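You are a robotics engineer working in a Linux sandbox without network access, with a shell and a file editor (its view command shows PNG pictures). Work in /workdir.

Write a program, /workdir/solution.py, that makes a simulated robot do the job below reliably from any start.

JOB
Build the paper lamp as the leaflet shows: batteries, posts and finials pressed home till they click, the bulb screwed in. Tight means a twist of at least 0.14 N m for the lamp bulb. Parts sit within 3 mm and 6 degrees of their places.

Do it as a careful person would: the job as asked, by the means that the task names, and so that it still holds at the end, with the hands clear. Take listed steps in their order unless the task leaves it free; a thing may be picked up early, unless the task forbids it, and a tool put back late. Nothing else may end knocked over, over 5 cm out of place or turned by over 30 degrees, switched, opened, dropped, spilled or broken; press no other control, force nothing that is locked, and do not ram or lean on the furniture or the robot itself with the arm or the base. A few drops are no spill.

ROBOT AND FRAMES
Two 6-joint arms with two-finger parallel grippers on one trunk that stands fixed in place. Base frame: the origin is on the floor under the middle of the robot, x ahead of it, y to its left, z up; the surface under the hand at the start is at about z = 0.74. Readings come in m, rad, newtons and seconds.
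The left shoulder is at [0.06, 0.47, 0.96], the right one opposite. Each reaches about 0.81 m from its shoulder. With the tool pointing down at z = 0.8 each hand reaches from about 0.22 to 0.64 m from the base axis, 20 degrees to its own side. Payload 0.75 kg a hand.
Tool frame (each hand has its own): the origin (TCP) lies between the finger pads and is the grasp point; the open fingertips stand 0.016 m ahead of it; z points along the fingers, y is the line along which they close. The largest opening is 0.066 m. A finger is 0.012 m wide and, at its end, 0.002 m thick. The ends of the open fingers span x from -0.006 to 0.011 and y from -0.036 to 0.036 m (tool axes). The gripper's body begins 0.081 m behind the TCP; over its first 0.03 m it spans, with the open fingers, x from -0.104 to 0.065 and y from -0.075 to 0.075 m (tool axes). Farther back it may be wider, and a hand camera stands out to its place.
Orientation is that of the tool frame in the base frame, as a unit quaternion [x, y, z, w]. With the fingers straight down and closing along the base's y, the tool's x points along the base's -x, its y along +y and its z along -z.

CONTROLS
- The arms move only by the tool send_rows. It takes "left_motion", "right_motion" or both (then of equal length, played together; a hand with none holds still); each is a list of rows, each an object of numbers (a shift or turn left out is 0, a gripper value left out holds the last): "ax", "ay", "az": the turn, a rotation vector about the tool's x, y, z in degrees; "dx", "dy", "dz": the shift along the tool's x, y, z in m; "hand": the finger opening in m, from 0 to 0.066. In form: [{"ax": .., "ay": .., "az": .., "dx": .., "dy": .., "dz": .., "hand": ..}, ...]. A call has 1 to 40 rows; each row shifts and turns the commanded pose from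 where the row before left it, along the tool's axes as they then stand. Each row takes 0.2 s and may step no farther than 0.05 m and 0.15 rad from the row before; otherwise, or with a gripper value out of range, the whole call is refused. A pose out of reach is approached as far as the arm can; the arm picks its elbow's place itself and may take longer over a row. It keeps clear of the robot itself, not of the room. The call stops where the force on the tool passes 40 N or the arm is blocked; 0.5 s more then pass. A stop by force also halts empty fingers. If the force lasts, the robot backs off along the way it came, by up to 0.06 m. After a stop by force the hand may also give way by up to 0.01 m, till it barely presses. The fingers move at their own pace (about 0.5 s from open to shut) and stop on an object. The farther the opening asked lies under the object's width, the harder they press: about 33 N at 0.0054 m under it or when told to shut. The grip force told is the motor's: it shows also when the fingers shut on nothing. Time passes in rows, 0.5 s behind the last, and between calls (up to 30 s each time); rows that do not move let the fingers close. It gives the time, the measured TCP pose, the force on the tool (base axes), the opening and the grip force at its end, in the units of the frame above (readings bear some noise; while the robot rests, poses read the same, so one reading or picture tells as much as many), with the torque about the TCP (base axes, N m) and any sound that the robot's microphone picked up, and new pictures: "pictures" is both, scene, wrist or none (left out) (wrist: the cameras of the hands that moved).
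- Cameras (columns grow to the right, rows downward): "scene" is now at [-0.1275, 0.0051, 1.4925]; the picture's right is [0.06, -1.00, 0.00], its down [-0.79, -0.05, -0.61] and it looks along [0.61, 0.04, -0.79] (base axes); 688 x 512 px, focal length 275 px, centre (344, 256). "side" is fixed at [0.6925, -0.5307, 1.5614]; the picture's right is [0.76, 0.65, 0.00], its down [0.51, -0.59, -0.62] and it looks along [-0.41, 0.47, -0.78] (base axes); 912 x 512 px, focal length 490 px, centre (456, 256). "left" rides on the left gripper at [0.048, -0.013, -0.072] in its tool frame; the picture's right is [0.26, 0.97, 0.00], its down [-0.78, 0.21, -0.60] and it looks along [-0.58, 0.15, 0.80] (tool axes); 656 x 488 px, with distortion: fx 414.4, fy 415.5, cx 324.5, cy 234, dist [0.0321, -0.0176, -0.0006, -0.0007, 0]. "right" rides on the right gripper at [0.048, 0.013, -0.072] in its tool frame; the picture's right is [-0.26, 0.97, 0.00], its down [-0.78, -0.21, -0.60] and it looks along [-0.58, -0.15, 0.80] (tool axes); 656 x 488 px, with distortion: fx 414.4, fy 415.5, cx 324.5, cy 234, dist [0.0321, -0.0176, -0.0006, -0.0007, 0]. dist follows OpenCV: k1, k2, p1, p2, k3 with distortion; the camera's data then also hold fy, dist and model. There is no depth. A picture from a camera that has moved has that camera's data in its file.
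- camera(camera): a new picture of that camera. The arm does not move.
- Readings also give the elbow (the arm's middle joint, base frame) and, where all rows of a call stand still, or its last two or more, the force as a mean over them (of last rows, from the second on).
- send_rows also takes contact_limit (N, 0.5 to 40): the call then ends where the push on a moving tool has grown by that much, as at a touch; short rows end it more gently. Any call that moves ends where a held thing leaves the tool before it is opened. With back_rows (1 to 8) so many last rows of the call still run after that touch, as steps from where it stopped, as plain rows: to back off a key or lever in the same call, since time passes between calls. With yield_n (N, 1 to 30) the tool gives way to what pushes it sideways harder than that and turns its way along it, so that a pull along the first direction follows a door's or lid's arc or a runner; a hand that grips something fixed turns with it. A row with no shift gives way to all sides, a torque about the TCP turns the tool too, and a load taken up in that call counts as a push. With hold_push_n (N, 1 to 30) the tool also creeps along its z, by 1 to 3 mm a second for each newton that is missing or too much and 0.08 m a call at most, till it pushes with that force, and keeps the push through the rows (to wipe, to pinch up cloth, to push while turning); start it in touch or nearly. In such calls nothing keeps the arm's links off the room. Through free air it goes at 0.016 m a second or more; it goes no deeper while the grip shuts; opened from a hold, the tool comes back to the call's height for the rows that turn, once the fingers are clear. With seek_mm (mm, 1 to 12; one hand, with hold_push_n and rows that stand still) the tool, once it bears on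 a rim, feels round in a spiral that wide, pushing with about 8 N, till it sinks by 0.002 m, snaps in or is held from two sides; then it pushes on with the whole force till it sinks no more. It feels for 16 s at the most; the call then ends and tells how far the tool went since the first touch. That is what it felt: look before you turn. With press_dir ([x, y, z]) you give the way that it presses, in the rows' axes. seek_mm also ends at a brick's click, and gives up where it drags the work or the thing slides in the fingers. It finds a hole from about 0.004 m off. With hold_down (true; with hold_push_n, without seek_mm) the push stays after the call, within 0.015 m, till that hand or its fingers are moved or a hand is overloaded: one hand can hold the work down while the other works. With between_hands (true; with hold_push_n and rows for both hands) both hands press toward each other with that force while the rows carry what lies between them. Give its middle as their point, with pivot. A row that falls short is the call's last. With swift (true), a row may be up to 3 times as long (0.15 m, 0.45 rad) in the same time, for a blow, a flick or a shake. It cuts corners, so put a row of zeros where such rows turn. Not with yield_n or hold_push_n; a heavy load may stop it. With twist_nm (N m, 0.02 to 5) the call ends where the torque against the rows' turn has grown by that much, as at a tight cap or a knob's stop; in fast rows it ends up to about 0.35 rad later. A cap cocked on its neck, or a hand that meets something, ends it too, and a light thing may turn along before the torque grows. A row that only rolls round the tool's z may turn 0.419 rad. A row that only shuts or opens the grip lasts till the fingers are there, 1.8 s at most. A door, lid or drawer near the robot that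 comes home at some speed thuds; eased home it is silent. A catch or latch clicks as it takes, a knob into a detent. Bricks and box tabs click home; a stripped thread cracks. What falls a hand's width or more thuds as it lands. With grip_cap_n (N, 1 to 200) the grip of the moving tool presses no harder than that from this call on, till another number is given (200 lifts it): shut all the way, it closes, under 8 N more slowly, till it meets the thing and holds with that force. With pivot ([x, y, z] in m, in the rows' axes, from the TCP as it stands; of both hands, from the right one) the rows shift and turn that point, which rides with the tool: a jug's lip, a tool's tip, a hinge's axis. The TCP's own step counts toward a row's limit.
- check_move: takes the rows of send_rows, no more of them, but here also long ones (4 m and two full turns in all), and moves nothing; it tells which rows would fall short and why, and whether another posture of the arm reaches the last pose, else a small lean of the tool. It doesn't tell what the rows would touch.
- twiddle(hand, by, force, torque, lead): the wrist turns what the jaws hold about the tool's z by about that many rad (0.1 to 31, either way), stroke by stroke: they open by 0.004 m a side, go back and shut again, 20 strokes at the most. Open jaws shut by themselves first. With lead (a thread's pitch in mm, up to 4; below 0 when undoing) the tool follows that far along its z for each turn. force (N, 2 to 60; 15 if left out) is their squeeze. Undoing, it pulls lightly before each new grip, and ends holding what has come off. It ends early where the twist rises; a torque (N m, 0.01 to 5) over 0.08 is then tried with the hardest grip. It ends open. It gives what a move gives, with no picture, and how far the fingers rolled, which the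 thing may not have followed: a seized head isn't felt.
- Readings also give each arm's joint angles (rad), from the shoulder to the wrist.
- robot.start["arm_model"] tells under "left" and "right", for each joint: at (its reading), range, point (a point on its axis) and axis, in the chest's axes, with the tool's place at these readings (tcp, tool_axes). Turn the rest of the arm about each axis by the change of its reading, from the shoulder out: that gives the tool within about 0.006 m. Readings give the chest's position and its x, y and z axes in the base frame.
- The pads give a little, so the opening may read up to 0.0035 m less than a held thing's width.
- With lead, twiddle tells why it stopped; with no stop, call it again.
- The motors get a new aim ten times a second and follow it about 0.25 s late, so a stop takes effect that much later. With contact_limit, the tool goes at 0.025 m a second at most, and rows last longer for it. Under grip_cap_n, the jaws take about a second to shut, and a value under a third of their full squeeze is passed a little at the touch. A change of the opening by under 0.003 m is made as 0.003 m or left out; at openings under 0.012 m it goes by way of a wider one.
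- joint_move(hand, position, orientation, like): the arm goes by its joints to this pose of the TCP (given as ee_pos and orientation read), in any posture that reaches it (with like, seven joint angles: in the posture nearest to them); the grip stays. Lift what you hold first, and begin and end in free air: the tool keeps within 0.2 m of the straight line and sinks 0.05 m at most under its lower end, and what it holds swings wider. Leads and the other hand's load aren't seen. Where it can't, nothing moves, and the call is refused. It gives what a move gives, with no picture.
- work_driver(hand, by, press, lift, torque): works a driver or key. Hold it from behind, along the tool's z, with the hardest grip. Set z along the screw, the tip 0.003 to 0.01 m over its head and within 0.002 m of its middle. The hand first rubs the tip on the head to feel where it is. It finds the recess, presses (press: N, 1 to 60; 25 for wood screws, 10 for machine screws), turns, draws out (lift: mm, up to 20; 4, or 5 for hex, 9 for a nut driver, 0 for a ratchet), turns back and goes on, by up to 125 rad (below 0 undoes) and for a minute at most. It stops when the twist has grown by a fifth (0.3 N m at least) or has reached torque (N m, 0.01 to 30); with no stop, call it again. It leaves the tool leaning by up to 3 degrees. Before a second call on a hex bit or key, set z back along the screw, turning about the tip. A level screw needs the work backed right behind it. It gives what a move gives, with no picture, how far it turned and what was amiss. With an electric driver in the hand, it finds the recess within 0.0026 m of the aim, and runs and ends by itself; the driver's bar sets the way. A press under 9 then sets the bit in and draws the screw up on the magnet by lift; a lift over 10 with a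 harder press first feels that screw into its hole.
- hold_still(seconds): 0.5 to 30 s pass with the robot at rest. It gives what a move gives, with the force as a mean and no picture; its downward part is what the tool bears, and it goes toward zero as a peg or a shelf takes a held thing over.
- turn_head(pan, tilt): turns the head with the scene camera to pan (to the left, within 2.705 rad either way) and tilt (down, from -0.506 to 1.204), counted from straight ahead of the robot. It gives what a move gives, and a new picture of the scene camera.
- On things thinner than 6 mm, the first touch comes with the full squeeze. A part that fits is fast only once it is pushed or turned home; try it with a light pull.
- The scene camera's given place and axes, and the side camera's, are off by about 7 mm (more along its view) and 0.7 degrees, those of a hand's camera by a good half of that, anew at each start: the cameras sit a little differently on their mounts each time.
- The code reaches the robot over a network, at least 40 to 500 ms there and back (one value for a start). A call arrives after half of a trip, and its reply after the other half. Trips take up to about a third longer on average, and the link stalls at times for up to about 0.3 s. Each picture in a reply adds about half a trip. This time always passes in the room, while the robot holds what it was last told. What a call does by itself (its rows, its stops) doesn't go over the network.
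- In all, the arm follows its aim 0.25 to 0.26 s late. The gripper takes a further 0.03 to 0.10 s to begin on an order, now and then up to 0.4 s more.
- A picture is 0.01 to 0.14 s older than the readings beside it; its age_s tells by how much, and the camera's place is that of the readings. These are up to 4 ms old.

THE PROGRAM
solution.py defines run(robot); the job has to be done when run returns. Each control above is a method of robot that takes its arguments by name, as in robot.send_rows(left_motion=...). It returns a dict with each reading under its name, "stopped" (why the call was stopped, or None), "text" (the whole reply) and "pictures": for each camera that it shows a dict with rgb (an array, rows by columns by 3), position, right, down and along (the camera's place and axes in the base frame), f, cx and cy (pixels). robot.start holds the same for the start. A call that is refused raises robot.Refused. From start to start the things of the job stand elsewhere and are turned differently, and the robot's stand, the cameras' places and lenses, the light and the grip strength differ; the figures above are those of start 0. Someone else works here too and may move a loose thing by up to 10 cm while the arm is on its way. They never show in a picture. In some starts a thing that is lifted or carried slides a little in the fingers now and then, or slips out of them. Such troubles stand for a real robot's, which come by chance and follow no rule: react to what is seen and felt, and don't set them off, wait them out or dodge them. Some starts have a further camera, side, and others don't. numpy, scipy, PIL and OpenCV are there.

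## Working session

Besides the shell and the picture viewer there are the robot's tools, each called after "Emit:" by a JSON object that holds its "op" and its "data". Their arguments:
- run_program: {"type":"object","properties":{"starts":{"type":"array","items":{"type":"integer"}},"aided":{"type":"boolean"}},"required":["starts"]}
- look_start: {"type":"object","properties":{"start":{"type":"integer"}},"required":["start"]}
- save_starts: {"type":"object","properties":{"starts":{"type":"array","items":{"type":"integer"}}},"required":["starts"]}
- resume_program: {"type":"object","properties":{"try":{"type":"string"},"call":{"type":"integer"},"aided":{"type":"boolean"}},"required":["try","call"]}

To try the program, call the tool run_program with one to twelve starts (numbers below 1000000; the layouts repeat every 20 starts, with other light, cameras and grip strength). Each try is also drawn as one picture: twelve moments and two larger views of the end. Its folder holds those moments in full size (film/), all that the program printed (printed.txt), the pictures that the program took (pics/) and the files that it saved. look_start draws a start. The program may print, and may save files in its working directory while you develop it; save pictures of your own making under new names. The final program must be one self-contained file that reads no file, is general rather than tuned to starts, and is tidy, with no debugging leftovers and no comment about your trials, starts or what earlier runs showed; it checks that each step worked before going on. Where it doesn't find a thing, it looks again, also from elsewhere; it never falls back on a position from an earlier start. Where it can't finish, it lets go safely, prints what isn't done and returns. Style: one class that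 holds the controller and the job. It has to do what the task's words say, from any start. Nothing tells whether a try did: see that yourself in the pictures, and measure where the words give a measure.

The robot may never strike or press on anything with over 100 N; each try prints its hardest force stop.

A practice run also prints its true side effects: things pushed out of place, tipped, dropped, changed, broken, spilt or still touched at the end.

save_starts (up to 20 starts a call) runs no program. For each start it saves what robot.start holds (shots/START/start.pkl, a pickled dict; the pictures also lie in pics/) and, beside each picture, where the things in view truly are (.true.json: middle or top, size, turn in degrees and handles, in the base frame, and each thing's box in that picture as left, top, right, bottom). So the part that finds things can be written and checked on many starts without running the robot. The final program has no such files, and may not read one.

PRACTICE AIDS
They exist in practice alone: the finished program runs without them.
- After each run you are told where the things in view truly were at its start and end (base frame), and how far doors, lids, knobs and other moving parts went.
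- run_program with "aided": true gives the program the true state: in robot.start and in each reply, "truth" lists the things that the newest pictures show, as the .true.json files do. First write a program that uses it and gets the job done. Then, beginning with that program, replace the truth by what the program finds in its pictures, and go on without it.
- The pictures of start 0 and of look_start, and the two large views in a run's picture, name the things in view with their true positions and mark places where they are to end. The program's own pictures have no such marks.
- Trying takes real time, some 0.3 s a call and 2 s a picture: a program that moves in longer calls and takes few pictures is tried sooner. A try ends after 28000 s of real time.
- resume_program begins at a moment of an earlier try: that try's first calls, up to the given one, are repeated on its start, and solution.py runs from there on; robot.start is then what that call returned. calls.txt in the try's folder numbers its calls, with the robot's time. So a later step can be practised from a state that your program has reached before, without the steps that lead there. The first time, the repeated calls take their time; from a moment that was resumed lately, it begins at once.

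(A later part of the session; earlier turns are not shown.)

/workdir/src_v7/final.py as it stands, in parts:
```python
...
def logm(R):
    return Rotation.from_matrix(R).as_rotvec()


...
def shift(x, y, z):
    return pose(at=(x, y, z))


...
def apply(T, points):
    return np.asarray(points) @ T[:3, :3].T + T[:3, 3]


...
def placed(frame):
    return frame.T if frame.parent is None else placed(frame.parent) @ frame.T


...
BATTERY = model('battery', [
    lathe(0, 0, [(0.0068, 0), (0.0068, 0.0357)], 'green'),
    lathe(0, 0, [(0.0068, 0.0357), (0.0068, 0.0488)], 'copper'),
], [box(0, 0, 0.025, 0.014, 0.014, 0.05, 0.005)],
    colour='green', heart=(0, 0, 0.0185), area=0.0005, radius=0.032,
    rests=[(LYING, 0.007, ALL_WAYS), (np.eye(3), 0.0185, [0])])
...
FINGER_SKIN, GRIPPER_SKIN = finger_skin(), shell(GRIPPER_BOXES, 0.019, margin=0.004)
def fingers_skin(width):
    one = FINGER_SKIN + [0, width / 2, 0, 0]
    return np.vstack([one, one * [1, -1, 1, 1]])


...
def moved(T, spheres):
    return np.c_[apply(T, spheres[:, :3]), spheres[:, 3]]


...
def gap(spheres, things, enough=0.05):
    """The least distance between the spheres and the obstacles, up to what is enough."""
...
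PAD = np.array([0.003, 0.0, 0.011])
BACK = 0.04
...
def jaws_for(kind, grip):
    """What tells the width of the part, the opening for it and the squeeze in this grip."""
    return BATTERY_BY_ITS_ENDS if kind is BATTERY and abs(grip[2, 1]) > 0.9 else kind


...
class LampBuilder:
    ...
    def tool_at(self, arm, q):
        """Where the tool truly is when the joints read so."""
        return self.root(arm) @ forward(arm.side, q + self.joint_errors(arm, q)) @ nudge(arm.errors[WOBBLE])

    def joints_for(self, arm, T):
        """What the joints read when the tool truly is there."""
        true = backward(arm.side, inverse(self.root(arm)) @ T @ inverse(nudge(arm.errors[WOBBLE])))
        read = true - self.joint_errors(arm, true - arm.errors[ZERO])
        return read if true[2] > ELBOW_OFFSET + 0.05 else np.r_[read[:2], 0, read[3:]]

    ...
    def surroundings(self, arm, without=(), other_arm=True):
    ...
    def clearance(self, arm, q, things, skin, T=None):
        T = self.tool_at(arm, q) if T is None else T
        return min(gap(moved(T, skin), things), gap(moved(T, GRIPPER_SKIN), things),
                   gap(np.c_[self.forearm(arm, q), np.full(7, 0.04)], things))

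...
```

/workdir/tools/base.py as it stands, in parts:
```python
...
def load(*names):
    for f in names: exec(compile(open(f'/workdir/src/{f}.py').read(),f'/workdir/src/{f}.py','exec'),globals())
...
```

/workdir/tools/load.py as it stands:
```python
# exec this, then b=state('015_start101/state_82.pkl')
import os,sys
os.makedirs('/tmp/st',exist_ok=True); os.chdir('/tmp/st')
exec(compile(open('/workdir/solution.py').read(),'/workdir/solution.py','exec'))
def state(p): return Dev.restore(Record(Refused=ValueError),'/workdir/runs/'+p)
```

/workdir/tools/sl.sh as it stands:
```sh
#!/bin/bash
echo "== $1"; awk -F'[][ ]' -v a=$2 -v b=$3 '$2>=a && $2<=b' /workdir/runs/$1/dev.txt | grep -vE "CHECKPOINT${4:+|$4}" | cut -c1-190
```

View /workdir/v/a.png

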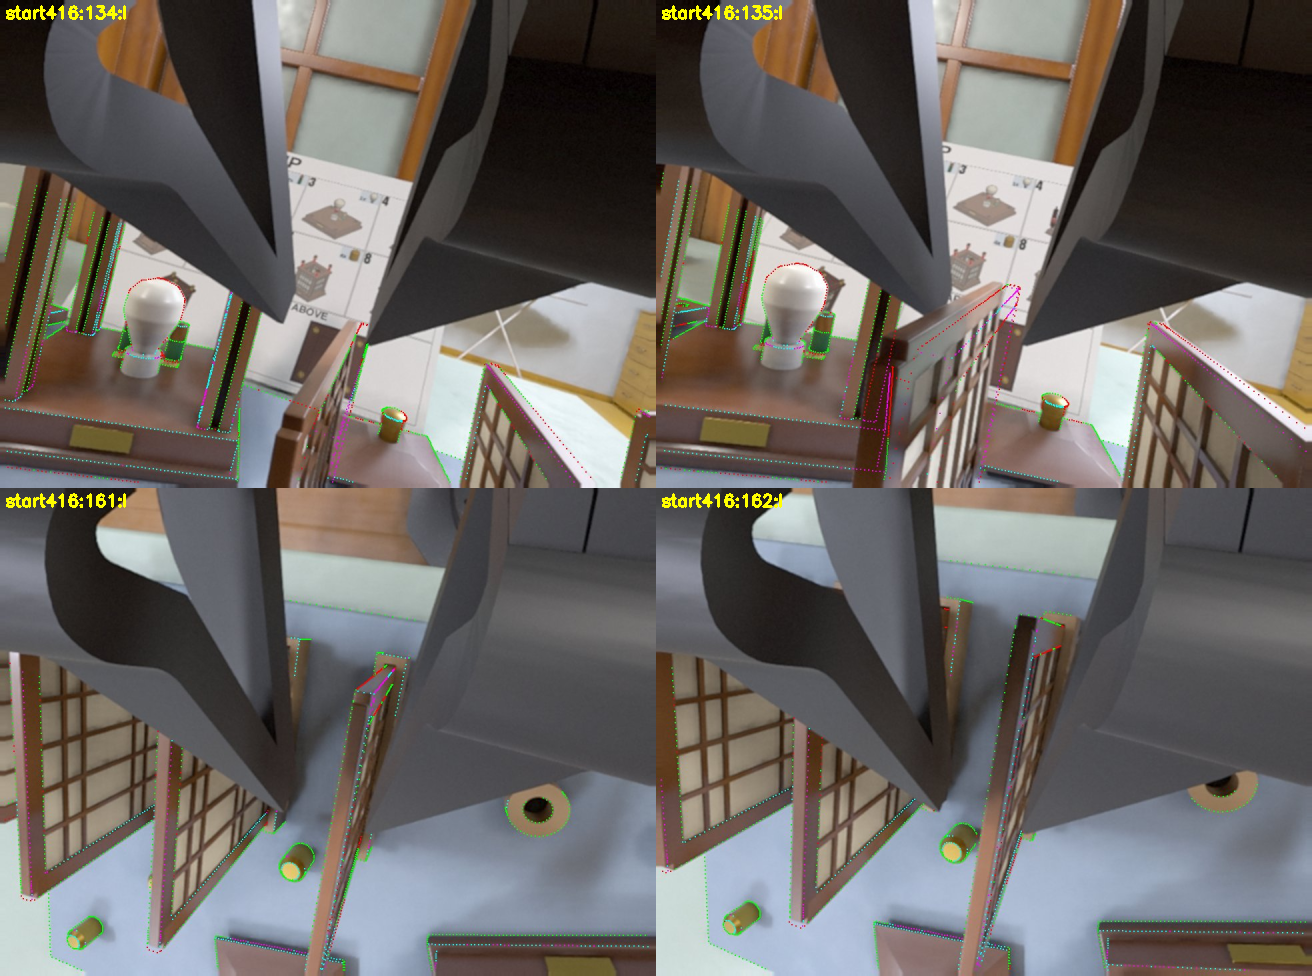

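```bash
cd /workdir; tools/sl.sh 026_start417 60 200 "rival" | cut -c1-175; cat tools/replay.py
```

```text
== 026_start417
[62 107] see 18 r [0.3, -0.3, -0.2, 0.3, 0.4, 0.3] 0.84/137 battery 0.90/26 [-0.2, -0.0, -0.0, -0.7, 7.6, -0.0]
[68 114] see 19 r [0.0, -0.2, 0.4, 0.0, 0.2, 0.3] 0.89/304 battery 0.93/88 [-0.1, 0.7, 0.3, -1.4, -1.4, -0.8]
[68 114] TAKE battery [-0.2185 -0.0279  0.0071] left z [ 0.8415  0.     -0.5403] at [-0.0004  0.      0.0403] put_in 2.697
[71 128] see 20 l [0.0, 1.1, -0.5, -1.1, -0.9, -1.4] 0.77/450 battery 0.91/83 [-0.0, 0.6, 0.5, -3.4, -8.0, 0.2]
[73 130] see 21 l [0.0, -0.0, 0.0, 0.7, -0.7, -0.8] 0.69/335 battery 0.83/82 [-0.7, 0.3, 1.6, -2.2, -3.6, -1.1]
[75 132] at part left [-0.2394  0.4242 -0.6726]
[76 133] closed 0.0123
[77 134] lift 0.015 [-1.0739  0.9805 15.1005] [10.6, -12.6, -10.8]
[78 136] lift 0.03 [-0.3062 -0.9744 29.9651] [0.8, -0.9, -9.6]
[79 136] see 22 l [0.2, 0.3, -0.1, -0.5, -0.3, -0.5] 0.75/413 battery 0.88/62 [-0.3, -0.3, -0.8, -6.0, -20.9, -0.1]
[79 136] STEP put_in left 1.198 0
[85 150] see 23 l [0.5, 1.7, 0.7, -3.7, -0.2, -0.0] r [0.9, -0.1, -0.2, 2.7, -0.3, -0.1] 0.85/1019 battery 0.75/109 [0.5, -0.2, -2.5, 0.4, 7.6, -0.3]
[85 150] base share 0.9015 487
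[85 150] misfit battery [-0.7  2.4 35.4] [-0.  7. -3.]
[88 152] see 24 l [0.1, 0.3, 0.3, -0.2, -0.2, 0.2] r [0.1, 0.0, 0.0, 0.2, -0.2, 0.1] 0.84/978 battery 0.70/106 [-0.1, 0.0, 0.0, 0.5, 0.8, -0.1]
[88 152] misfit battery [-1.   1.8 25.4] [ 2.  4. -3.]
[91 154] see 25 l [0.0, 0.1, 0.2, 0.1, -0.3, 0.4] r [0.1, -0.0, -0.0, 0.1, -0.2, 0.0] 0.85/971 battery 0.69/108 [-0.0, -0.0, -0.0, 0.3, 0.6, -0.2]
[91 154] misfit battery [-1.8  1.9 22.7] [ 2.  1. -2.]
[94 158] see 26 l [0.1, 0.2, 0.2, 0.0, -0.0, -0.0] r [0.1, -0.0, -0.0, 0.1, -0.1, 0.0] 0.84/974 battery 0.61/107 [-0.0, -0.0, -0.2, 0.1, 2.2, -0.2]
[94 158] misfit battery [-1.   0.8 19.9] [-0. -9. -4.]
[95 160] pressed 5 [9.3, -8.3, 5.6] [-0.3, -0.31, -0.38] False
[98 161] see 27 l [0.1, 0.1, -0.1, -0.2, -0.1, 0.1] r [0.1, -0.1, 0.1, -0.0, 0.1, -0.1] 0.81/983 battery 0.39/93 [0.4, -0.0, 0.1, 0.1, -2.2, -0.0]
[98 161] JUMP
[98 161] see 28 l [0.0, 0.0, 0.0, -0.0, -0.2, 0.1] r [0.0, -0.1, 0.0, -0.1, -0.1, -0.0] 0.85/979 battery 0.70/87 [0.1, 0.0, -0.0, 0.7, -3.7, 0.1]
[98 161] misfit battery [-1.4  0.8 17.1] [   2. -110.  -10.]
[99 164] pressed 9 [8.2, -10.2, 11.3] [-0.2, -0.19, 0.04] False
[102 165] see 29 l [0.0, 0.2, 0.3, 0.1, -0.1, 0.2] r [0.0, -0.1, 0.1, -0.1, -0.0, -0.0] 0.82/966 battery 0.35/86 [-0.2, -0.0, 0.1, 0.1, -2.1, -0.0]
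[102 165] JUMP
[102 165] see 30 l [0.0, 0.0, 0.1, 0.1, -0.2, 0.1] r [0.0, -0.0, 0.0, -0.1, -0.1, 0.0] 0.86/957 battery 0.65/76 [0.3, 0.0, 0.0, 0.8, -7.1, -0.1]
[102 165] misfit battery [-0.6  1.1 14.4] [   0. -273.  -12.]
[102 165] RETRY
[105 167] see 31 l [0.2, 0.1, 0.2, -0.2, 0.2, 0.6] r [0.1, -0.1, 0.0, -0.1, 0.1, -0.2] 0.71/1063 battery 0.70/92 [1.2, 0.0, -0.0, 0.5, -25.6, -0.1]
[105 167] misfit battery [-1.5  1.5 27.4] [   1. -299.  -17.]
[105 167] SETBACK the battery has turned in the jaws
[105 167] STEP put_in left -2.825 0
[112 182] see 32 l [0.7, 0.9, 0.8, -2.2, 0.0, 1.6] r [0.4, -0.0, 0.1, -0.3, -0.3, -0.6] 0.79/1352 battery 0.78/86 [0.7, -0.1, -0.1, -0.7, -16.5, -0.1]
[112 182] base share 0.7836 544.8
[112 182] misfit battery [-1.6  0.2 42.1] [ -6. -18.  -6.]
[115 184] see 33 l [0.1, 0.4, 0.3, -1.0, -0.4, 0.7] r [0.1, -0.1, 0.1, -0.0, -0.3, -0.1] 0.82/1224 battery 0.79/87 [0.0, -0.0, 0.3, -1.0, -1.7, -0.0]
[115 184] misfit battery [-2.   0.1 25.9] [-5. -2. -8.]
[118 186] see 34 l [-0.0, 0.3, 0.2, -0.7, -0.4, 0.3] r [0.1, -0.1, 0.1, -0.0, -0.2, -0.0] 0.83/1228 battery 0.78/86 [0.0, -0.0, 0.0, -0.8, -0.8, -0.0]
[118 186] misfit battery [-2.   1.4 25.8] [ 1. -2. -8.]
[121 190] see 35 l [0.1, 0.1, 0.0, -0.5, -0.3, 0.2] r [0.1, -0.1, 0.0, 0.3, -0.3, 0.0] 0.84/1188 battery 0.76/83 [-1.0, 0.0, -0.1, 0.8, 10.7, 0.1]
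[121 190] misfit battery [-1.9  1.  20.1] [  2.   4. -11.]
[122 193] pressed 5 [17.3, -16.7, 10.8] [0.08, 0.19, 0.08] False
[125 193] see 36 l [-0.1, -0.0, 0.2, 0.2, -0.7, -0.1] r [0.2, -0.1, 0.0, 0.0, -0.2, 0.1] 0.84/1228 battery 0.77/82 [-0.2, 0.0, -0.0, 0.4, 4.6, 0.0]
[125 193] misfit battery [ 0.3  0.8 26.2] [  3.   1. -18.]
[125 193] RETRY
[128 195] see 37 l [0.1, 0.0, 0.2, -0.1, -0.6, -0.1] r [0.1, -0.0, 0.1, 0.0, -0.2, 0.0] 0.85/1261 battery 0.78/83 [-0.0, 0.0, 0.1, 0.1, 0.6, 0.0]
[128 195] misfit battery [ 0.1  1.7 31.2] [ 1.  7. -9.]
[131 197] see 38 l [0.0, 0.2, 0.1, -0.3, -0.5, -0.1] r [-0.1, -0.0, 0.0, -0.1, -0.2, -0.0] 0.84/1245 battery 0.76/83 [-0.0, -0.0, -0.0, 0.2, 0.6, 0.0]
[131 197] misfit battery [ 0.8  2.1 27.7] [ 1. -1. -8.]
[134 199] see 39 l [-0.0, 0.1, 0.1, -0.2, -0.5, -0.0] r [0.0, -0.0, 0.0, -0.0, -0.2, -0.0] 0.86/1242 battery 0.76/83 [-0.0, -0.0, -0.0, 0.2, 0.1, 0.0]
[134 199] misfit battery [ 0.7  1.9 28.1] [ 1. -1. -8.]
[137 202] see 40 l [0.1, 0.2, 0.1, -0.4, -0.4, -0.1] r [0.2, 0.0, -0.0, -0.0, -0.2, -0.1] 0.84/1119 battery 0.71/67 [0.6, 0.0, -0.3, 0.3, -12.8, -0.1]
[137 202] misfit battery [-0.1  0.2 12.3] [ -2. -17.  -8.]
[140 205] see 41 l [-0.2, 0.3, 0.1, -0.2, -0.6, -0.1] r [0.1, 0.0, -0.0, -0.1, -0.2, -0.0] 0.82/1085 battery 0.66/62 [0.2, 0.0, 0.0, 0.0, 7.1, 0.0]
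[140 205] misfit battery [0.2 0.2 6.3] [ -1.  -5. -10.]
[141 208] pressed 14 [16.2, -15.5, 23.6] [-0.03, 0.12, 0.11] False
[144 209] see 42 l [0.0, -0.0, 0.0, 0.1, -0.6, -0.6] r [0.1, -0.0, 0.1, -0.0, 0.2, 0.1] 0.80/1061 battery 0.57/63 [0.3, -0.0, 0.2, -0.0, -5.1, -0.1]
[144 209] misfit battery [-2.2  0.2  3.9] [-12.  -5.  -4.]
[144 209] STRAIGHTEN [ 1.7207 -1.8409 -0.    ]
[146 213] REPLY send_rows heard: snap
[146 213] pressed 18.2 [14.0, -11.7, 29.3] [0.12, 0.17, 0.05] True
[149 214] see 43 l [-0.0, 0.1, 0.2, -0.1, -0.5, -0.2] r [-0.0, -0.1, -0.0, 0.1, -0.2, 0.0] 0.81/1022 battery 0.59/57 [0.3, -0.0, 0.1, -0.0, -4.1, -0.1]
[149 214] JUMP
[149 214] see 44 l [0.0, 0.0, 0.0, -0.0, -0.3, -0.1] r [0.0, -0.0, 0.0, -0.0, -0.1, 0.0] 0.81/1019 battery 0.67/53 [0.1, -0.0, 0.1, 0.3, -1.6, -0.0]
[149 214] misfit battery [-0.7 -0.1  0.3] [-17. -27.  -1.]
[154 218] see 45 l [0.3, 0.2, 0.4, 0.1, 0.3, -1.0] r [-0.0, -0.0, 0.1, -0.4, 0.0, -0.0] 0.81/1232 battery 0.54/88 [2.1, 0.1, 2.5, -3.1, 17.4, -0.1]
[154 218] JUMP
[154 218] see 46 l [0.0, 0.0, 0.1, 0.0, -0.1, -0.2] r [0.0, -0.0, 0.1, -0.2, -0.1, -0.0] 0.82/1231 battery 0.72/85 [0.0, 0.0, 0.0, 0.1, 0.2, 0.0]
[154 218] misfit battery [-0.2  0.4  0.3] [-1. -1. -0.]
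[154 218] DONE battery
[154 218] SETBACK no battery is within reach
[154 218] SETBACK no battery is within reach
[154 218] SETBACK no battery is within reach
[160 238] see 47 r [0.8, -0.3, 0.1, 1.6, 0.4, -1.0] 0.83/852 battery 0.88/49 [-0.1, -0.6, 0.3, 0.0, 0.3, -0.2]
[160 238] SETBACK no battery is within reach
[160 238] SETBACK no battery is within reach
[160 238] SETBACK no battery is within reach
[160 238] SETBACK no battery is within reach
[160 238] TAKE battery [-0.1041 -0.0774  0.0069] right z [0.9996 0.     0.0292] at [-0.0005  0.      0.009 ] lay_down -0.2385
[162 252] see 48 r [-0.2, -0.3, 0.1, 0.4, 0.5, -0.4] 0.78/433 battery 0.80/87 [-0.5, -0.4, 0.3, -17.6, -2.9, 0.8]
[164 253] see 49 r [-0.0, 0.1, 0.1, 0.6, -0.1, -0.0] 0.85/320 battery 0.82/92 [-0.3, 0.1, -0.2, -1.3, 7.9, 0.7]
[166 256] at part right [-0.756   0.3649  1.454 ]
[167 257] closed 0.0126
[168 258] lift 0.015 [ 1.1028  0.1434 13.0464] [0.2, -0.4, -9.1]
[169 260] lift 0.03 [ 1.6945  1.1734 31.9027] [4.8, 5.0, -7.1]
[170 260] see 50 r [0.0, -0.2, 0.2, 0.5, -0.0, -0.7] 0.89/207 battery 0.85/37 [-0.1, -0.0, 0.1, -1.3, 4.8, -0.0]
[170 260] STEP lay_down right -0.8298 
[174 273] see 51 r [0.8, -0.1, -0.0, 0.3, 0.4, 0.5] 0.90/109 battery 0.87/37 [-0.0, 0.0, -0.1, -0.1, 2.8, -0.0]
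[180 280] see 52 r [0.2, 0.1, -0.1, -0.1, -1.0, -0.1] 0.93/240 battery 0.95/89 [-0.5, 1.2, 0.0, -9.3, -9.4, 2.3]
[180 280] TAKE battery [ 0.0183 -0.2484  0.0075] right z [ 0.7174  0.     -0.6967] at [-0.0004  0.      0.0403] put_in 6.781
[183 292] see 53 r [0.5, -0.1, 0.3, 0.2, 0.8, 0.3] 0.88/186 battery 0.84/78 [-0.1, 0.5, 0.3, 9.2, -7.6, -0.4]
[185 294] see 54 r [0.2, 0.0, -0.0, -0.1, 0.1, -0.0] 0.90/148 battery 0.90/82 [0.6, -0.5, -0.1, -6.5, -5.6, 1.7]
[186 296] at part right [-0.1952  0.7366 -0.424 ]
[187 296] closed 0.0129
[188 298] lift 0.015 [ 0.9676  0.7737 15.4261] [15.0, 1.8, -10.5]
[189 299] lift 0.03 [ 0.5232  0.4402 29.874 ] [16.1, 1.8, -10.2]
[190 299] see 55 r [0.1, 0.2, -0.1, -0.4, 0.2, -0.8] 0.90/202 battery 0.84/80 [-0.2, 0.1, -1.1, 3.0, -2.1, 0.0]
[190 299] STEP put_in right 1.565 0
[197 318] see 56 l [0.7, 0.7, -0.1, -1.1, 0.4, -0.4] r [0.6, -0.2, 0.2, 0.5, 0.8, 0.1] 0.83/1081 battery 0.85/126 [0.0, 0.0, -0.2, 1.6, 7.5, -0.1]
[197 318] base share 0.8658 379.1
[197 318] misfit battery [ 0.7  1.3 41.7] [-1. 13.  5.]
[200 320] see 57 l [0.1, 0.0, 0.0, -0.2, -0.0, 0.1] r [-0.1, -0.1, 0.1, -0.0, -0.0, 0.2] 0.80/1067 battery 0.75/122 [-0.0, 0.0, -0.0, 0.4, -0.0, -0.1]
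[200 320] misfit battery [ 2.2 -0.8 29.3] [-0. -2. -1.]
# exec; world(run,shot) -> views, bodies
exec(open('/workdir/tools/load.py').read())
import json,glob,re
from PIL import Image
LOGS={}; FILES={}
def picture(run,call,h):
    if run not in FILES:
        cams=[int(l.split()[0]) for l in open(f'/workdir/runs/{run}/calls.txt') if l.split()[-1]=='camera']
        files=sorted((f[:-4] for f in glob.glob(f'/workdir/runs/{run}/pics/*.png') if '/000_' not in f),key=lambda f:int(f.split('/')[-1].split('_')[0]))
        FILES[run]=dict(zip(cams[::-1],files[::-1]))
    p=FILES[run][call]; assert p.endswith(h); d=json.load(open(p+'.json')); d['rgb']=np.array(Image.open(p+'.png').convert('RGB')); return d
def world(run,shot):
    if run not in LOGS: LOGS[run]={e['shot']:e for e in pickle.load(open(f'/workdir/runs/{run}/log.pkl','rb')) if 'shot' in e}
    L=LOGS[run][shot]; bodies=[]; k=0
    for n,T in L['views'][0]['bodies']:
        if n=='finger': m=FINGERS[k%2]; k+=1
        else: m=globals()[n.upper()]
        bodies.append(node(T.copy(),None,m))
    tools=[b for b in bodies if b.model is GRIPPER]; views=[]
    for v in L['views']:
        view=make_view(picture(run,v['call'],v['h']),node(v['C'])); view.h=v['h']; view.tool=tools[v['h']=='right']; view.bodies=[b for b in bodies if b is not view.tool]; views.append(view)
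    return views,bodies,tools
def nearest(bodies,tools,kind):
    return min(((b,t) for b in bodies if b.model is kind for t in tools),key=lambda bt:np.linalg.norm(apply(bt[0].T,kind.heart)-apply(bt[1].T,PAD)))
def hold(part,tool): part.T,part.parent=inverse(tool.T)@part.T,tool
def lines(run): return open(f'/workdir/runs/{run}/dev.txt').read().split('\n')
def builder(run,shot,checkpoint):
    """state restored, with all bodies at their logged poses"""
    b=state(f'{run}/state_{checkpoint}.pkl'); b.note=lambda *a:None
    views,bodies,tools=world(run,shot)
    b.bodies=lambda:bodies; b.base=bodies[2]
    for v in views: v.arm=Record(tool=v.tool)
    return b,views,bodies,tools
def shots(run,pattern):
    """(checkpoint, shot, line, last TAKE/STEP line)"""
    ck=ctx=None; k=0
    for l in lines(run):
        if 'CHECKPOINT' in l: ck=l.split()[3]
        if ' TAKE ' in l or ' STEP ' in l: ctx=l; k=0
        if '] see ' in l and re.search(pattern,l): yield Record(ck=ck,shot=int(l.split()[3]),line=l,ctx=ctx,k=k); k+=1
```

```bash
cd /workdir; grep -nE "ROOM|ease|HOLD|carried| base \[|stroke|DONE|guesses battery" runs/026_start417/dev.txt | cut -c1-230
```

```text
6:[13 14] guesses battery [-0.1036 -0.0778  0.0068] False [0.3 1.  0. ] 266 0.54 [-0.3 -1.  -0. ] 110 0.00 [-0. -0.  1.] -20 0.00
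13:[15 21] guesses battery [-0.1048 -0.0775  0.0068] True [0.3 1.  0. ] 267 0.82 [-0.3 -1.  -0. ] 123 0.00 [-0.  0.  1.] 11 0.00
14:[15 21] guesses battery [-0.1813 -0.0365  0.007 ] False [-0.9  0.3 -0. ] 48 0.00 [-0.  0.  1.] 38 0.00 [ 0.9 -0.3 -0. ] 21 0.00
18:[19 34] guesses battery [-0.2273 -0.0206  0.007 ] True [ 0.9 -0.3 -0. ] 473 0.99 [-0.9  0.3 -0. ] 186 0.00 [0. 0. 1.] 46 0.00
34:[49 83] ease -0.4
134:[154 218] DONE battery
218:[233 351] DONE battery
230:[244 371] ease -0.4
231:[244 371] ROOM [-0.039   0.012   0.0003] [0.   0.   0.46] 0.2372
232:[244 371] HOLD left [ 0.3787 -0.5212 -0.7648] [ 0.7   1.07  0.84  0.26  0.56 -0.48] [ 0.72  0.92  1.15  0.32  0.4  -0.54] [ 0.78  0.91  1.17 -0.15  0.36  0.11] [ 0.83  0.93  1.12 -0.53  0.46  0.67]
239:[255 393] carried [-5.3421 -2.0504 -0.9054] [ 0.0058  0.0074 -0.0125] [19.3, -13.8, -14.6]
240:[256 394] carried [-2.9616 -1.5821  2.2817] [-0.0034  0.0003 -0.0073] [7.6, -4.7, -18.0]
241:[257 399] carried [-1.0155  1.8667 -0.755 ] [0.0006 0.0033 0.    ] [-16.2, 20.9, -3.5]
242:[258 400] carried [-0.0126  0.7673 -1.0647] [-0.0004 -0.0019 -0.0049] [2.2, -4.2, -3.0]
244:[264 411] base [-0.0384  0.0122  0.0004] [-0.0001 -0.      0.4708]
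245:[264 411] ease 0.2529
268:[297 470] stroke 12 0.1144 [-19.0, 12.1, 7.8] [-0.13 -0.5   0.3 ] 0.0384 q2 0.6354 base [-0.0382  0.012 ] 0.4698
272:[304 481] stroke 12 0.09863 [-18.4, 11.4, 6.8] [-0.14 -0.52  0.29] 0.0384 q2 0.6399 base [-0.0385  0.0117] 0.4719
276:[311 493] stroke 12 0.01803 [-22.2, 14.4, 9.5] [-0.07 -0.52  0.2 ] 0.0386 q2 0.6513 base [-0.0387  0.0117] 0.4708
280:[318 505] stroke 12 0.0708 [-23.5, 16.7, 10.7] [-0.08 -0.35  0.2 ] 0.0386 q2 0.6491 base [-0.0388  0.012 ] 0.4708
284:[325 517] stroke 12 0.06351 [-20.3, 12.4, 8.5] [-0.14 -0.52  0.25] 0.0386 q2 0.6525 base [-0.0387  0.012 ] 0.4708
288:[332 528] stroke 12 0.07653 [-19.0, 11.5, 9.9] [-0.11 -0.36  0.21] 0.0386 q2 0.6522 base [-0.0388  0.012 ] 0.4706
292:[339 540] stroke 12 0.07583 [-19.8, 12.2, 8.4] [-0.14 -0.45  0.24] 0.0386 q2 0.6446 base [-0.0389  0.0126] 0.468
296:[346 552] stroke 12 0.03227 [-14.7, 9.6, 9.3] [-0.07 -0.39  0.17] 0.0386 q2 0.6367 base [-0.0391  0.0131] 0.4676
300:[353 564] stroke 12 0.05754 [-21.8, 16.2, 8.8] [-0.06 -0.51  0.24] 0.0386 q2 0.645 base [-0.0391  0.0132] 0.4666
304:[360 576] stroke 12 0.07245 [-22.9, 15.7, 9.6] [-0.05 -0.49  0.25] 0.0386 q2 0.6331 base [-0.0391  0.013 ] 0.4674
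308:[367 588] stroke 12 0.1011 [-21.8, 15.2, 8.8] [-0.01 -0.31  0.22] 0.0386 q2 0.6313 base [-0.0397  0.0139] 0.4644
312:[375 600] stroke 12 0.04502 [-23.4, 16.2, 11.3] [-0.06 -0.49  0.22] 0.0386 q2 0.6276 base [-0.0397  0.0137] 0.4652
316:[382 612] stroke 8 0.445 [-13.9, 9.3, 8.6] [-0.14 -0.47  0.62] 0.0386 q2 0.8432 base [-0.0397  0.0136] 0.465
320:[390 623] stroke 8 0.5139 [-15.2, 10.0, 8.7] [-0.22 -0.36  0.65] 0.0386 q2 0.8355 base [-0.0396  0.0133] 0.4644
323:[397 631] DONE bulb
352:[430 684] DONE post
390:[471 750] DONE post
423:[508 809] DONE post
461:[547 865] DONE post
531:[635 1010] DONE panel
602:[706 1110] DONE panel
651:[760 1186] DONE panel
717:[842 1299] DONE panel
755:[889 1358] DONE frame
809:[951 1498] DONE finial
842:[984 1546] DONE finial
881:[1022 1599] DONE finial
918:[1059 1656] DONE finial
942:[1087 1697] DONE roof
```

```bash
cd /workdir; ls runs | awk -F'start' '$2%20==17'; for r in $(ls runs | awk -F'start' '$2%20==17'); do echo == $r; grep -E "TAKE battery|within reach|ROOM" runs/$r/dev.txt 2>/dev/null | cut -c1-170; done; echo; grep -c "within reach" runs/02[0-6]*/printed.txt | grep -v ":0"; tail -5 runs/026_start417/dev.txt | cut -c1-200; ls runs/026_start417 | grep -v see | head -50
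```

```text
006_start17
015_start117
017_start137
018_start137
019_start137
019_start157
019_start177
020_start197
022_start217
026_start417
== 006_start17
== 015_start117
[47 98] TAKE battery [-0.2277 -0.0205  0.0071] right z [0.9463 0.     0.3233] at [-0.0024  0.      0.0042] lay_down -1.312
[64 136] TAKE battery [-0.1967  0.016   0.0073] left z [ 0.6929  0.1857 -0.6967] at [-0.0003 -0.0001  0.0403] put_in 2.889
[98 203] SETBACK no battery is within reach
[98 203] SETBACK no battery is within reach
[98 203] SETBACK no battery is within reach
[98 203] TAKE battery [-0.1038 -0.0773  0.0071] right z [ 0.9975  0.     -0.0707] at [-0.0025  0.      0.0052] lay_down -1.504
[118 256] TAKE battery [-0.198   0.0044  0.0072] right z [ 0.7174  0.     -0.6967] at [-0.0004  0.      0.0403] put_in 3.37
[162 350] ROOM [-0.026  0.012  0.   ] [0.   0.   0.44] 0.2474 left
[465 989] SETBACK no panel is within reach
[465 989] SETBACK no panel is within reach
[465 989] SETBACK no panel is within reach
[465 989] SETBACK no panel is within reach
[465 989] SETBACK no panel is within reach
[465 989] SETBACK no panel is within reach
[465 989] SETBACK no panel is within reach
[465 989] SETBACK no panel is within reach
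[465 989] SETBACK no panel is within reach
[465 989] SETBACK no panel is within reach
== 017_start137
[47 78] TAKE battery [-0.2276 -0.0204  0.0071] right z [ 0.9854  0.     -0.17  ] at [-0.0005  0.      0.0091] lay_down -1.017
[67 115] TAKE battery [-0.1965 -0.0455  0.007 ] left z [ 0.7174  0.     -0.6967] at [-0.0004  0.      0.0403] put_in 2.666
[148 205] SETBACK no battery is within reach
[148 205] SETBACK no battery is within reach
[148 205] SETBACK no battery is within reach
[148 205] SETBACK no battery is within reach
[148 205] TAKE battery [-0.1041 -0.0772  0.0075] right z [0.9996 0.     0.0292] at [-0.0005  0.      0.009 ] lay_down -0.6535
[170 257] TAKE battery [-0.0067 -0.2485  0.0074] right z [ 0.6929  0.1857 -0.6967] at [-0.0003 -0.0001  0.0403] put_in 3.715
[215 324] ROOM [-0.041  0.012  0.   ] [0.   0.   0.46] 0.1466
[615 953] SETBACK no panel is within reach
[615 953] SETBACK no panel is within reach
[615 953] SETBACK no panel is within reach
[615 953] SETBACK no panel is within reach
[615 953] SETBACK no panel is within reach
[615 953] SETBACK no panel is within reach
[615 953] SETBACK no panel is within reach
[615 953] SETBACK no panel is within reach
[615 953] SETBACK no panel is within reach
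[615 953] SETBACK no panel is within reach
[615 953] SETBACK no panel is within reach
[615 953] SETBACK no panel is within reach
[615 953] SETBACK no panel is within reach
== 018_start137
[47 79] TAKE battery [-0.2276 -0.0205  0.0069] left z [0.9996 0.     0.0292] at [-0.0005  0.      0.009 ] lay_down -1.145
[58 113] TAKE battery [-0.2004 -0.016   0.0069] right z [0.9738 0.     0.2272] at [-0.0005  0.      0.0089] lay_down -1.315
[76 150] TAKE battery [-0.2233 -0.0418  0.0069] left z [ 0.8415  0.     -0.5403] at [-0.0004  0.      0.0403] put_in 2.788
[116 208] SETBACK no battery is within reach
[116 208] SETBACK no battery is within reach
[116 208] SETBACK no battery is within reach
[116 208] SETBACK no battery is within reach
[116 208] TAKE battery [-0.1035 -0.0773  0.0072] right z [0.9996 0.     0.0292] at [-0.0005  0.      0.009 ] lay_down -0.7769
[138 261] TAKE battery [-0.1956  0.0176  0.0073] right z [ 0.6929  0.1857 -0.6967] at [-0.0003 -0.0001  0.0403] put_in 2.896
[183 333] ROOM [-0.039  0.012  0.   ] [0.   0.   0.46] 0.2503
[207 377] ROOM [-0.014  0.012  0.   ] [0.   0.   0.46] 0.185
[224 407] ROOM [-0.039  0.012  0.   ] [0.   0.   0.46] 0.2567
== 019_start137
[47 75] TAKE battery [-0.2276 -0.0206  0.0071] right z [0.9996 0.     0.0292] at [-0.0005  0.      0.009 ] lay_down -0.9263
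[66 113] TAKE battery [-0.2243 -0.0719  0.007 ] left z [ 0.7833  0.     -0.6216] at [-0.0004  0.      0.0403] put_in 2.199
[140 236] SETBACK no battery is within reach
[140 236] SETBACK no battery is within reach
[140 236] SETBACK no battery is within reach
[140 236] SETBACK no battery is within reach
[140 236] SETBACK no battery is within reach
[140 236] TAKE battery [-0.1038 -0.0768  0.007 ] right z [0.9996 0.     0.0292] at [-0.0005  0.      0.009 ] lay_down -1.525
[161 282] TAKE battery [-0.1998 -0.0493  0.0073] right z [ 0.6929 -0.1857 -0.6967] at [-0.0003  0.0001  0.0403] put_in 3.486
[209 360] ROOM [-0.039   0.012   0.0002] [0.   0.   0.46] 0.2334
== 019_start157
[47 96] TAKE battery [-0.2277 -0.0205  0.007 ] right z [ 0.932   0.     -0.3624] at [-0.0005  0.      0.0252] lay_down -1.369
[65 137] TAKE battery [-0.1965 -0.0128  0.0071] left z [ 0.7174  0.     -0.6967] at [-0.0004  0.      0.0403] put_in 2.874
[111 213] SETBACK no battery is within reach
[111 213] SETBACK no battery is within reach
[111 213] SETBACK no battery is within reach
[111 213] SETBACK no battery is within reach
[111 213] TAKE battery [-0.1034 -0.0773  0.0071] right z [0.9996 0.     0.0292] at [-0.0005  0.      0.009 ] lay_down -0.8203
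[132 272] TAKE battery [-0.1973 -0.0375  0.007 ] right z [ 0.6929  0.1857 -0.6967] at [-0.0003 -0.0001  0.0403] put_in 3.573
[184 370] ROOM [-0.014   0.012   0.0002] [0.   0.   0.46] 0.1777
== 019_start177
[47 86] TAKE battery [-0.2276 -0.0204  0.0068] right z [0.9996 0.     0.0292] at [-0.0005  0.      0.009 ] lay_down -0.9454
[66 122] TAKE battery [-0.1973  0.003   0.0068] left z [ 0.6929  0.1857 -0.6967] at [-0.0003 -0.0001  0.0403] put_in 2.846
[102 176] SETBACK no battery is within reach
[102 176] SETBACK no battery is within reach
[102 176] SETBACK no battery is within reach
[102 176] TAKE battery [-0.104  -0.0774  0.0075] right z [0.9996 0.     0.0292] at [-0.0005  0.      0.009 ] lay_down -1.255
[123 226] TAKE battery [ 0.0179 -0.2612  0.0072] right z [ 0.8415  0.     -0.5403] at [-0.0004  0.      0.0403] put_in 2.917
[171 298] ROOM [-0.014   0.012   0.0002] [0.   0.   0.46] 0.1754
[193 340] ROOM [-0.014   0.012   0.0002] [0.   0.   0.46] 0.1755
[210 376] ROOM [-0.014   0.012   0.0003] [0.   0.   0.46] 0.1758
== 020_start197
[47 87] TAKE battery [-0.2277 -0.0206  0.0072] right z [0.9996 0.     0.0292] at [-0.0005  0.      0.009 ] lay_down -1.047
[65 124] TAKE battery [-0.1944 -0.0144  0.0072] left z [ 0.6929  0.1857 -0.6967] at [-0.0003 -0.0001  0.0403] put_in 2.874
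[184 259] SETBACK no battery is within reach
[184 259] SETBACK no battery is within reach
[184 259] SETBACK no battery is within reach
[184 259] SETBACK no battery is within reach
[184 259] SETBACK no battery is within reach
[184 259] TAKE battery [-0.1035 -0.0773  0.007 ] right z [0.9996 0.     0.0292] at [-0.0005  0.      0.009 ] lay_down -1.114
[186 282] TAKE battery [-0.1035 -0.0773  0.007 ] right z [0.9996 0.     0.0292] at [-0.0005  0.      0.009 ] lay_down -0.8636
[209 327] TAKE battery [-0.1957 -0.0344  0.0068] right z [ 0.8128  0.2178 -0.5403] at [-0.0004 -0.0001  0.0403] put_in 2.961
[259 409] ROOM [-0.039   0.012   0.0003] [0.   0.   0.46] 0.2302
[282 454] ROOM [-0.028   0.012   0.0003] [0.   0.   0.46] 0.1827
== 022_start217
[49 92] TAKE battery [-0.2277 -0.0205  0.0071] right z [0.9996 0.     0.0292] at [-0.0005  0.      0.009 ] lay_down -1.107
[68 133] TAKE battery [-0.1964 -0.0562  0.007 ] left z [ 0.7174  0.     -0.6967] at [-0.0004  0.      0.0403] put_in 2.247
[102 193] SETBACK no battery is within reach
[102 193] SETBACK no battery is within reach
[102 193] TAKE battery [-0.1038 -0.0771  0.0076] right z [0.9996 0.     0.0292] at [-0.0005  0.      0.009 ] lay_down -1.541
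[124 251] TAKE battery [-0.0057 -0.263   0.0072] right z [ 0.7174  0.     -0.6967] at [-0.0004  0.      0.0403] put_in 2.624
[185 353] ROOM [-0.039   0.012   0.0002] [0.   0.   0.46] 0.2347
[204 399] ROOM [-0.028   0.012   0.0002] [0.   0.   0.46] 0.1819
[220 436] ROOM [-0.039   0.012   0.0002] [0.   0.   0.46] 0.2411
== 026_start417
[49 83] TAKE battery [-0.2274 -0.0205  0.0067] right z [ 0.9975  0.     -0.0707] at [-0.0025  0.      0.0052] lay_down -1.548
[68 114] TAKE battery [-0.2185 -0.0279  0.0071] left z [ 0.8415  0.     -0.5403] at [-0.0004  0.      0.0403] put_in 2.697
[154 218] SETBACK no battery is within reach
[154 218] SETBACK no battery is within reach
[154 218] SETBACK no battery is within reach
[160 238] SETBACK no battery is within reach
[160 238] SETBACK no battery is within reach
[160 238] SETBACK no battery is within reach
[160 238] SETBACK no battery is within reach
[160 238] TAKE battery [-0.1041 -0.0774  0.0069] right z [0.9996 0.     0.0292] at [-0.0005  0.      0.009 ] lay_down -0.2385
[180 280] TAKE battery [ 0.0183 -0.2484  0.0075] right z [ 0.7174  0.     -0.6967] at [-0.0004  0.      0.0403] put_in 6.781
[244 371] ROOM [-0.039   0.012   0.0003] [0.   0.   0.46] 0.2372

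runs/020_start145/printed.txt:1
runs/020_start172/printed.txt:13
runs/020_start174/printed.txt:14
runs/020_start197/printed.txt:5
runs/022_start208/printed.txt:1
runs/022_start217/printed.txt:2
runs/026_start417/printed.txt:7
[1087 1697] rival 0.6945 87.78 0.686 88.46 [-0.   0.   0.1  0.6  1.1  0.9]
[1087 1697] CHECKPOINT 1087 call 1087
[1087 1697] misfit roof [-0.4  0.1  0.5] [-2. -4. -3.]
[1087 1697] DONE roof
[1090 1707] cpu 300.4 real 3877 MB 225
calls.txt
dev.txt
film
film.png
log.pkl
pics
printed.txt
solution.py
state_1022.pkl
state_1026.pkl
state_1036.pkl
state_105.pkl
state_1059.pkl
state_1071.pkl
state_1087.pkl
state_154.pkl
state_160.pkl
state_170.pkl
state_180.pkl
state_190.pkl
state_233.pkl
state_244.pkl
state_287.pkl
state_397.pkl
state_409.pkl
state_430.pkl
state_443.pkl
state_471.pkl
state_485.pkl
state_49.pkl
state_508.pkl
state_520.pkl
state_547.pkl
state_562.pkl
state_584.pkl
state_59.pkl
state_635.pkl
state_646.pkl
state_68.pkl
state_706.pkl
state_719.pkl
state_760.pkl
state_772.pkl
state_79.pkl
state_794.pkl
state_842.pkl
state_853.pkl
state_889.pkl
state_900.pkl
state_909.pkl
```

```bash
cd /workdir; cat tools/load.py; cat > /tmp/a1.py <<'E'
exec(open('/workdir/tools/load.py').read())
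b=state('026_start417/state_154.pkl'); b.note=lambda *a:None
part=[p for p in b.parts if p.model is BATTERY and not p.done][-1]
for p in b.parts:
    if p.model is BATTERY: print(p.T[:3,3],p.done)
part=min([p for p in b.parts if p.model is BATTERY],key=lambda p:p.T[2,3])
things=b.surroundings(b.left,[part],other_arm=False)
T=placed(part); out=[]
for arm in b.arms:
    for bonus,grip in BATTERY.grips:
        jaws=jaws_for(BATTERY,grip); skin=np.vstack([fingers_skin(jaws.opening), fingers_skin(jaws.width)])
        for G in BATTERY.ways@grip:
            if abs(T[2]@G[:,1])<0.3 and T[2]@G[:,2]<0.2:
                P=T@G; stops=[b.joints_for(arm,X) for X in (P,P@shift(0,0,-BACK),shift(0,0,0.03)@P)]
                s=min(map(slack,stops))
                if s>-0.05:
                    f=moved(shift(*(0.0045*P[2,:3])),skin)
                    parts=[min(gap(moved(b.tool_at(arm,q),f),things) for q in stops),min(gap(moved(b.tool_at(arm,q),GRIPPER_SKIN),things) for q in stops)]
                    out.append((min(b.clearance(arm,q,things,f) for q in stops),s,np.ptp(stops,axis=0).max(),arm.name,P[:3,2].round(2),apply(G,PAD).round(3),np.round(parts,4)))
out.sort(key=lambda o:-min(o[0],o[1]/20))
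for o in out[:25]: print(round(o[0]*1e3,1),round(o[1],3),round(o[2],2),*o[3:])
E
python3 /tmp/a1.py
```

```text
# exec this, then b=state('015_start101/state_82.pkl')
import os,sys
os.makedirs('/tmp/st',exist_ok=True); os.chdir('/tmp/st')
exec(compile(open('/workdir/solution.py').read(),'/workdir/solution.py','exec'))
def state(p): return Dev.restore(Record(Refused=ValueError),'/workdir/runs/'+p)
[-0.1034 -0.0778  0.0073] False
[0.038 0.018 0.01 ] True
0.5 0.151 0.07 right [ 0.21 -0.13 -0.97] [-0.002  0.001  0.005] [0.0005 0.0118]
0.3 0.102 0.07 right [-0.    0.04 -1.  ] [-0.     0.     0.009] [0.0003 0.0011]
-0.1 0.135 0.08 right [ 0.24 -0.06 -0.97] [-0.     0.     0.025] [-0.0001  0.0094]
-0.4 0.152 0.08 right [ 0.24 -0.06 -0.97] [-0.     0.     0.025] [-0.0004  0.0099]
-0.7 -0.003 0.09 right [-0.01  0.01 -1.  ] [-0.001  0.     0.025] [-0.0007  0.0081]
-0.8 0.221 0.09 right [ 0.24 -0.04 -0.97] [-0.     0.     0.009] [-0.0008  0.007 ]
0.9 -0.022 0.13 right [-0.03 -0.06 -1.  ] [-0.002  0.     0.005] [0.0009 0.0071]
-3.4 0.192 0.09 right [ 0.47 -0.13 -0.87] [-0.     0.     0.025] [-0.0034  0.0167]
-5.3 -0.027 0.2 left [ 0.47 -0.13 -0.87] [-0.     0.     0.025] [-0.0053  0.0172]
-5.3 0.198 0.09 right [ 0.47 -0.13 -0.87] [-0.     0.     0.025] [-0.0053  0.0172]
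-5.8 0.067 0.09 right [-0.22  0.21 -0.95] [-0.002 -0.001  0.005] [-0.0017 -0.0058]
-6.8 -0.01 0.1 right [ 0.18 -0.23 -0.96] [-0.     0.     0.009] [-0.0068  0.0243]
-6.8 0.008 0.09 right [ 0.02  0.13 -0.99] [-0.002  0.     0.045] [-0.0068  0.023 ]
-7.4 -0.005 0.08 right [-0.    0.04 -1.  ] [-0.     0.     0.025] [-0.0074  0.0167]
-7.4 0.208 0.1 right [ 0.05  0.23 -0.97] [-0.     0.     0.025] [-0.0057 -0.0074]
-7.6 0.206 0.11 right [ 0.08  0.32 -0.94] [-0.002  0.     0.044] [-0.0076 -0.0016]
-7.7 0.309 0.1 right [ 0.27  0.06 -0.96] [-0.002  0.001  0.005] [ 0.0051 -0.0077]
-8.1 0.084 0.18 left [ 0.67 -0.2  -0.72] [-0.     0.     0.025] [-0.0081  0.0185]
-8.1 0.18 0.08 right [ 0.67 -0.2  -0.72] [-0.     0.     0.025] [-0.0081  0.0185]
-8.3 0.032 0.09 right [-0.15  0.39 -0.91] [-0.002 -0.001  0.044] [-0.0083 -0.0023]
-8.3 0.143 0.1 right [ 0.05  0.23 -0.97] [-0.     0.     0.041] [-0.0083  0.0063]
-9.2 0.239 0.08 right [ 0.02  0.13 -0.99] [-0.002  0.     0.005] [ 0.0031 -0.0092]
-9.8 0.093 0.18 left [ 0.67 -0.2  -0.72] [-0.     0.     0.025] [-0.0098  0.0053]
-9.8 0.176 0.08 right [ 0.67 -0.2  -0.72] [-0.     0.     0.025] [-0.0098  0.0053]
-10.0 0.027 0.07 right [-0.19  0.3  -0.93] [-0.    -0.     0.025] [-0.0057 -0.01  ]
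```

```bash
cd /workdir; cat > /tmp/a2.py <<'E'
exec(open('/workdir/tools/load.py').read())
import glob
for run in sys.argv[1:]:
    L=[e for e in pickle.load(open(f'/workdir/runs/{run}/log.pkl','rb')) if 'shot' in e]
    txt=open(f'/workdir/runs/{run}/dev.txt').read().split('\n')
    ctx={};c=''
    for l in txt:
        if ' TAKE ' in l: c=' '.join(l.split()[2:4])
        if ' STEP ' in l: c=c.split(' |')[0]+' | '+' '.join(l.split()[3:5])
        if '] see ' in l: ctx[int(l.split()[3])]=(l.split()[0],c)
    last=None; print(run)
    for e in L:
        T=[T for n,T in e['views'][0]['bodies'] if n=='base'][0]
        v=np.r_[T[:2,3]*1e3,np.degrees(logm(T[:3,:3])[2])]
        if last is None or np.abs(v-last).max()>1.2 or e is L[-1]: print('  ',e['shot'],ctx.get(e['shot']),v.round(1),round(np.hypot(*v[:2]),1)); last=v
E
python3 /tmp/a2.py 026_start417 022_start217 026_start434 026_start412
```

```text
026_start417
   1 ('[13', '') [ 0.4 -0.2 -0. ] 0.4
   45 ('[154', 'TAKE battery | put_in left') [-0.3  1.   0.5] 1.1
   74 ('[264', 'TAKE bulb') [-38.4  12.2  27. ] 40.3
   91 ('[364', 'TAKE bulb | put_in right') [-39.7  13.9  26.6] 42.1
   117 ('[490', 'TAKE post | put_in left') [-40.7  15.2  27.1] 43.4
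   153 ('[630', 'TAKE panel | put_in left') [-41.5  16.5  27.2] 44.6
   237 ('[942', 'TAKE finial | put_in left') [-41.2  18.9  27.3] 45.3
   257 ('[1017', 'TAKE finial | put_in right') [-43.9  19.6  28.7] 48.1
   267 ('[1054', 'TAKE finial | put_in right') [-45.5  18.9  29.1] 49.3
   275 ('[1087', 'TAKE roof | put_in right') [-46.4  19.2  29.7] 50.2
022_start217
   1 ('[13', '') [ 0.3 -0.4 -0. ] 0.5
   55 ('[204', 'TAKE bulb') [-40.4  13.7  11.6] 42.7
   58 ('[220', 'TAKE bulb') [-29.7  12.   26.6] 32.1
   61 ('[237', 'TAKE bulb') [-37.6  12.9  26.8] 39.8
   112 ('[483', 'TAKE post | put_in left') [-38.4  14.2  26.3] 40.9
   161 ('[667', 'TAKE panel | put_in right') [-39.6  14.8  26.3] 42.3
   259 ('[1035', 'TAKE roof | put_in right') [-39.9  14.2  26.5] 42.3
026_start434
   1 ('[13', '') [ 0.3 -0.5 -0. ] 0.6
   17 ('[66', '') [-0.7 -0.3 21. ] 0.7
   57 ('[228', 'TAKE bulb | put_in left') [-0.8  1.4 21. ] 1.6
   115 ('[481', 'TAKE panel') [-1.5  2.6 20.7] 3.0
   206 ('[817', 'TAKE finial | put_in left') [-1.1  4.  21. ] 4.1
   313 ('[1199', 'TAKE roof | put_in right') [-0.6  4.1 21. ] 4.1
026_start412
   1 ('[13', '') [ 0.3 -0.5 -0. ] 0.6
   17 ('[70', '') [-1.5  6.9 18.1] 7.1
   18 ('[70', '') [-1.6  7.1  3.4] 7.3
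   21 ('[87', '') [-2.2 10.5 26. ] 10.8
   58 ('[229', 'TAKE bulb | put_in right') [-0.8 10.5 26. ] 10.5
   80 ('[358', 'TAKE post | put_in right') [-1.1  9.2 25.4] 9.3
   219 ('[881', 'TAKE finial | put_in right') [-2.4  9.5 25.5] 9.8
   240 ('[955', 'TAKE roof | put_in right') [-2.4  9.6 25.4] 9.9
```

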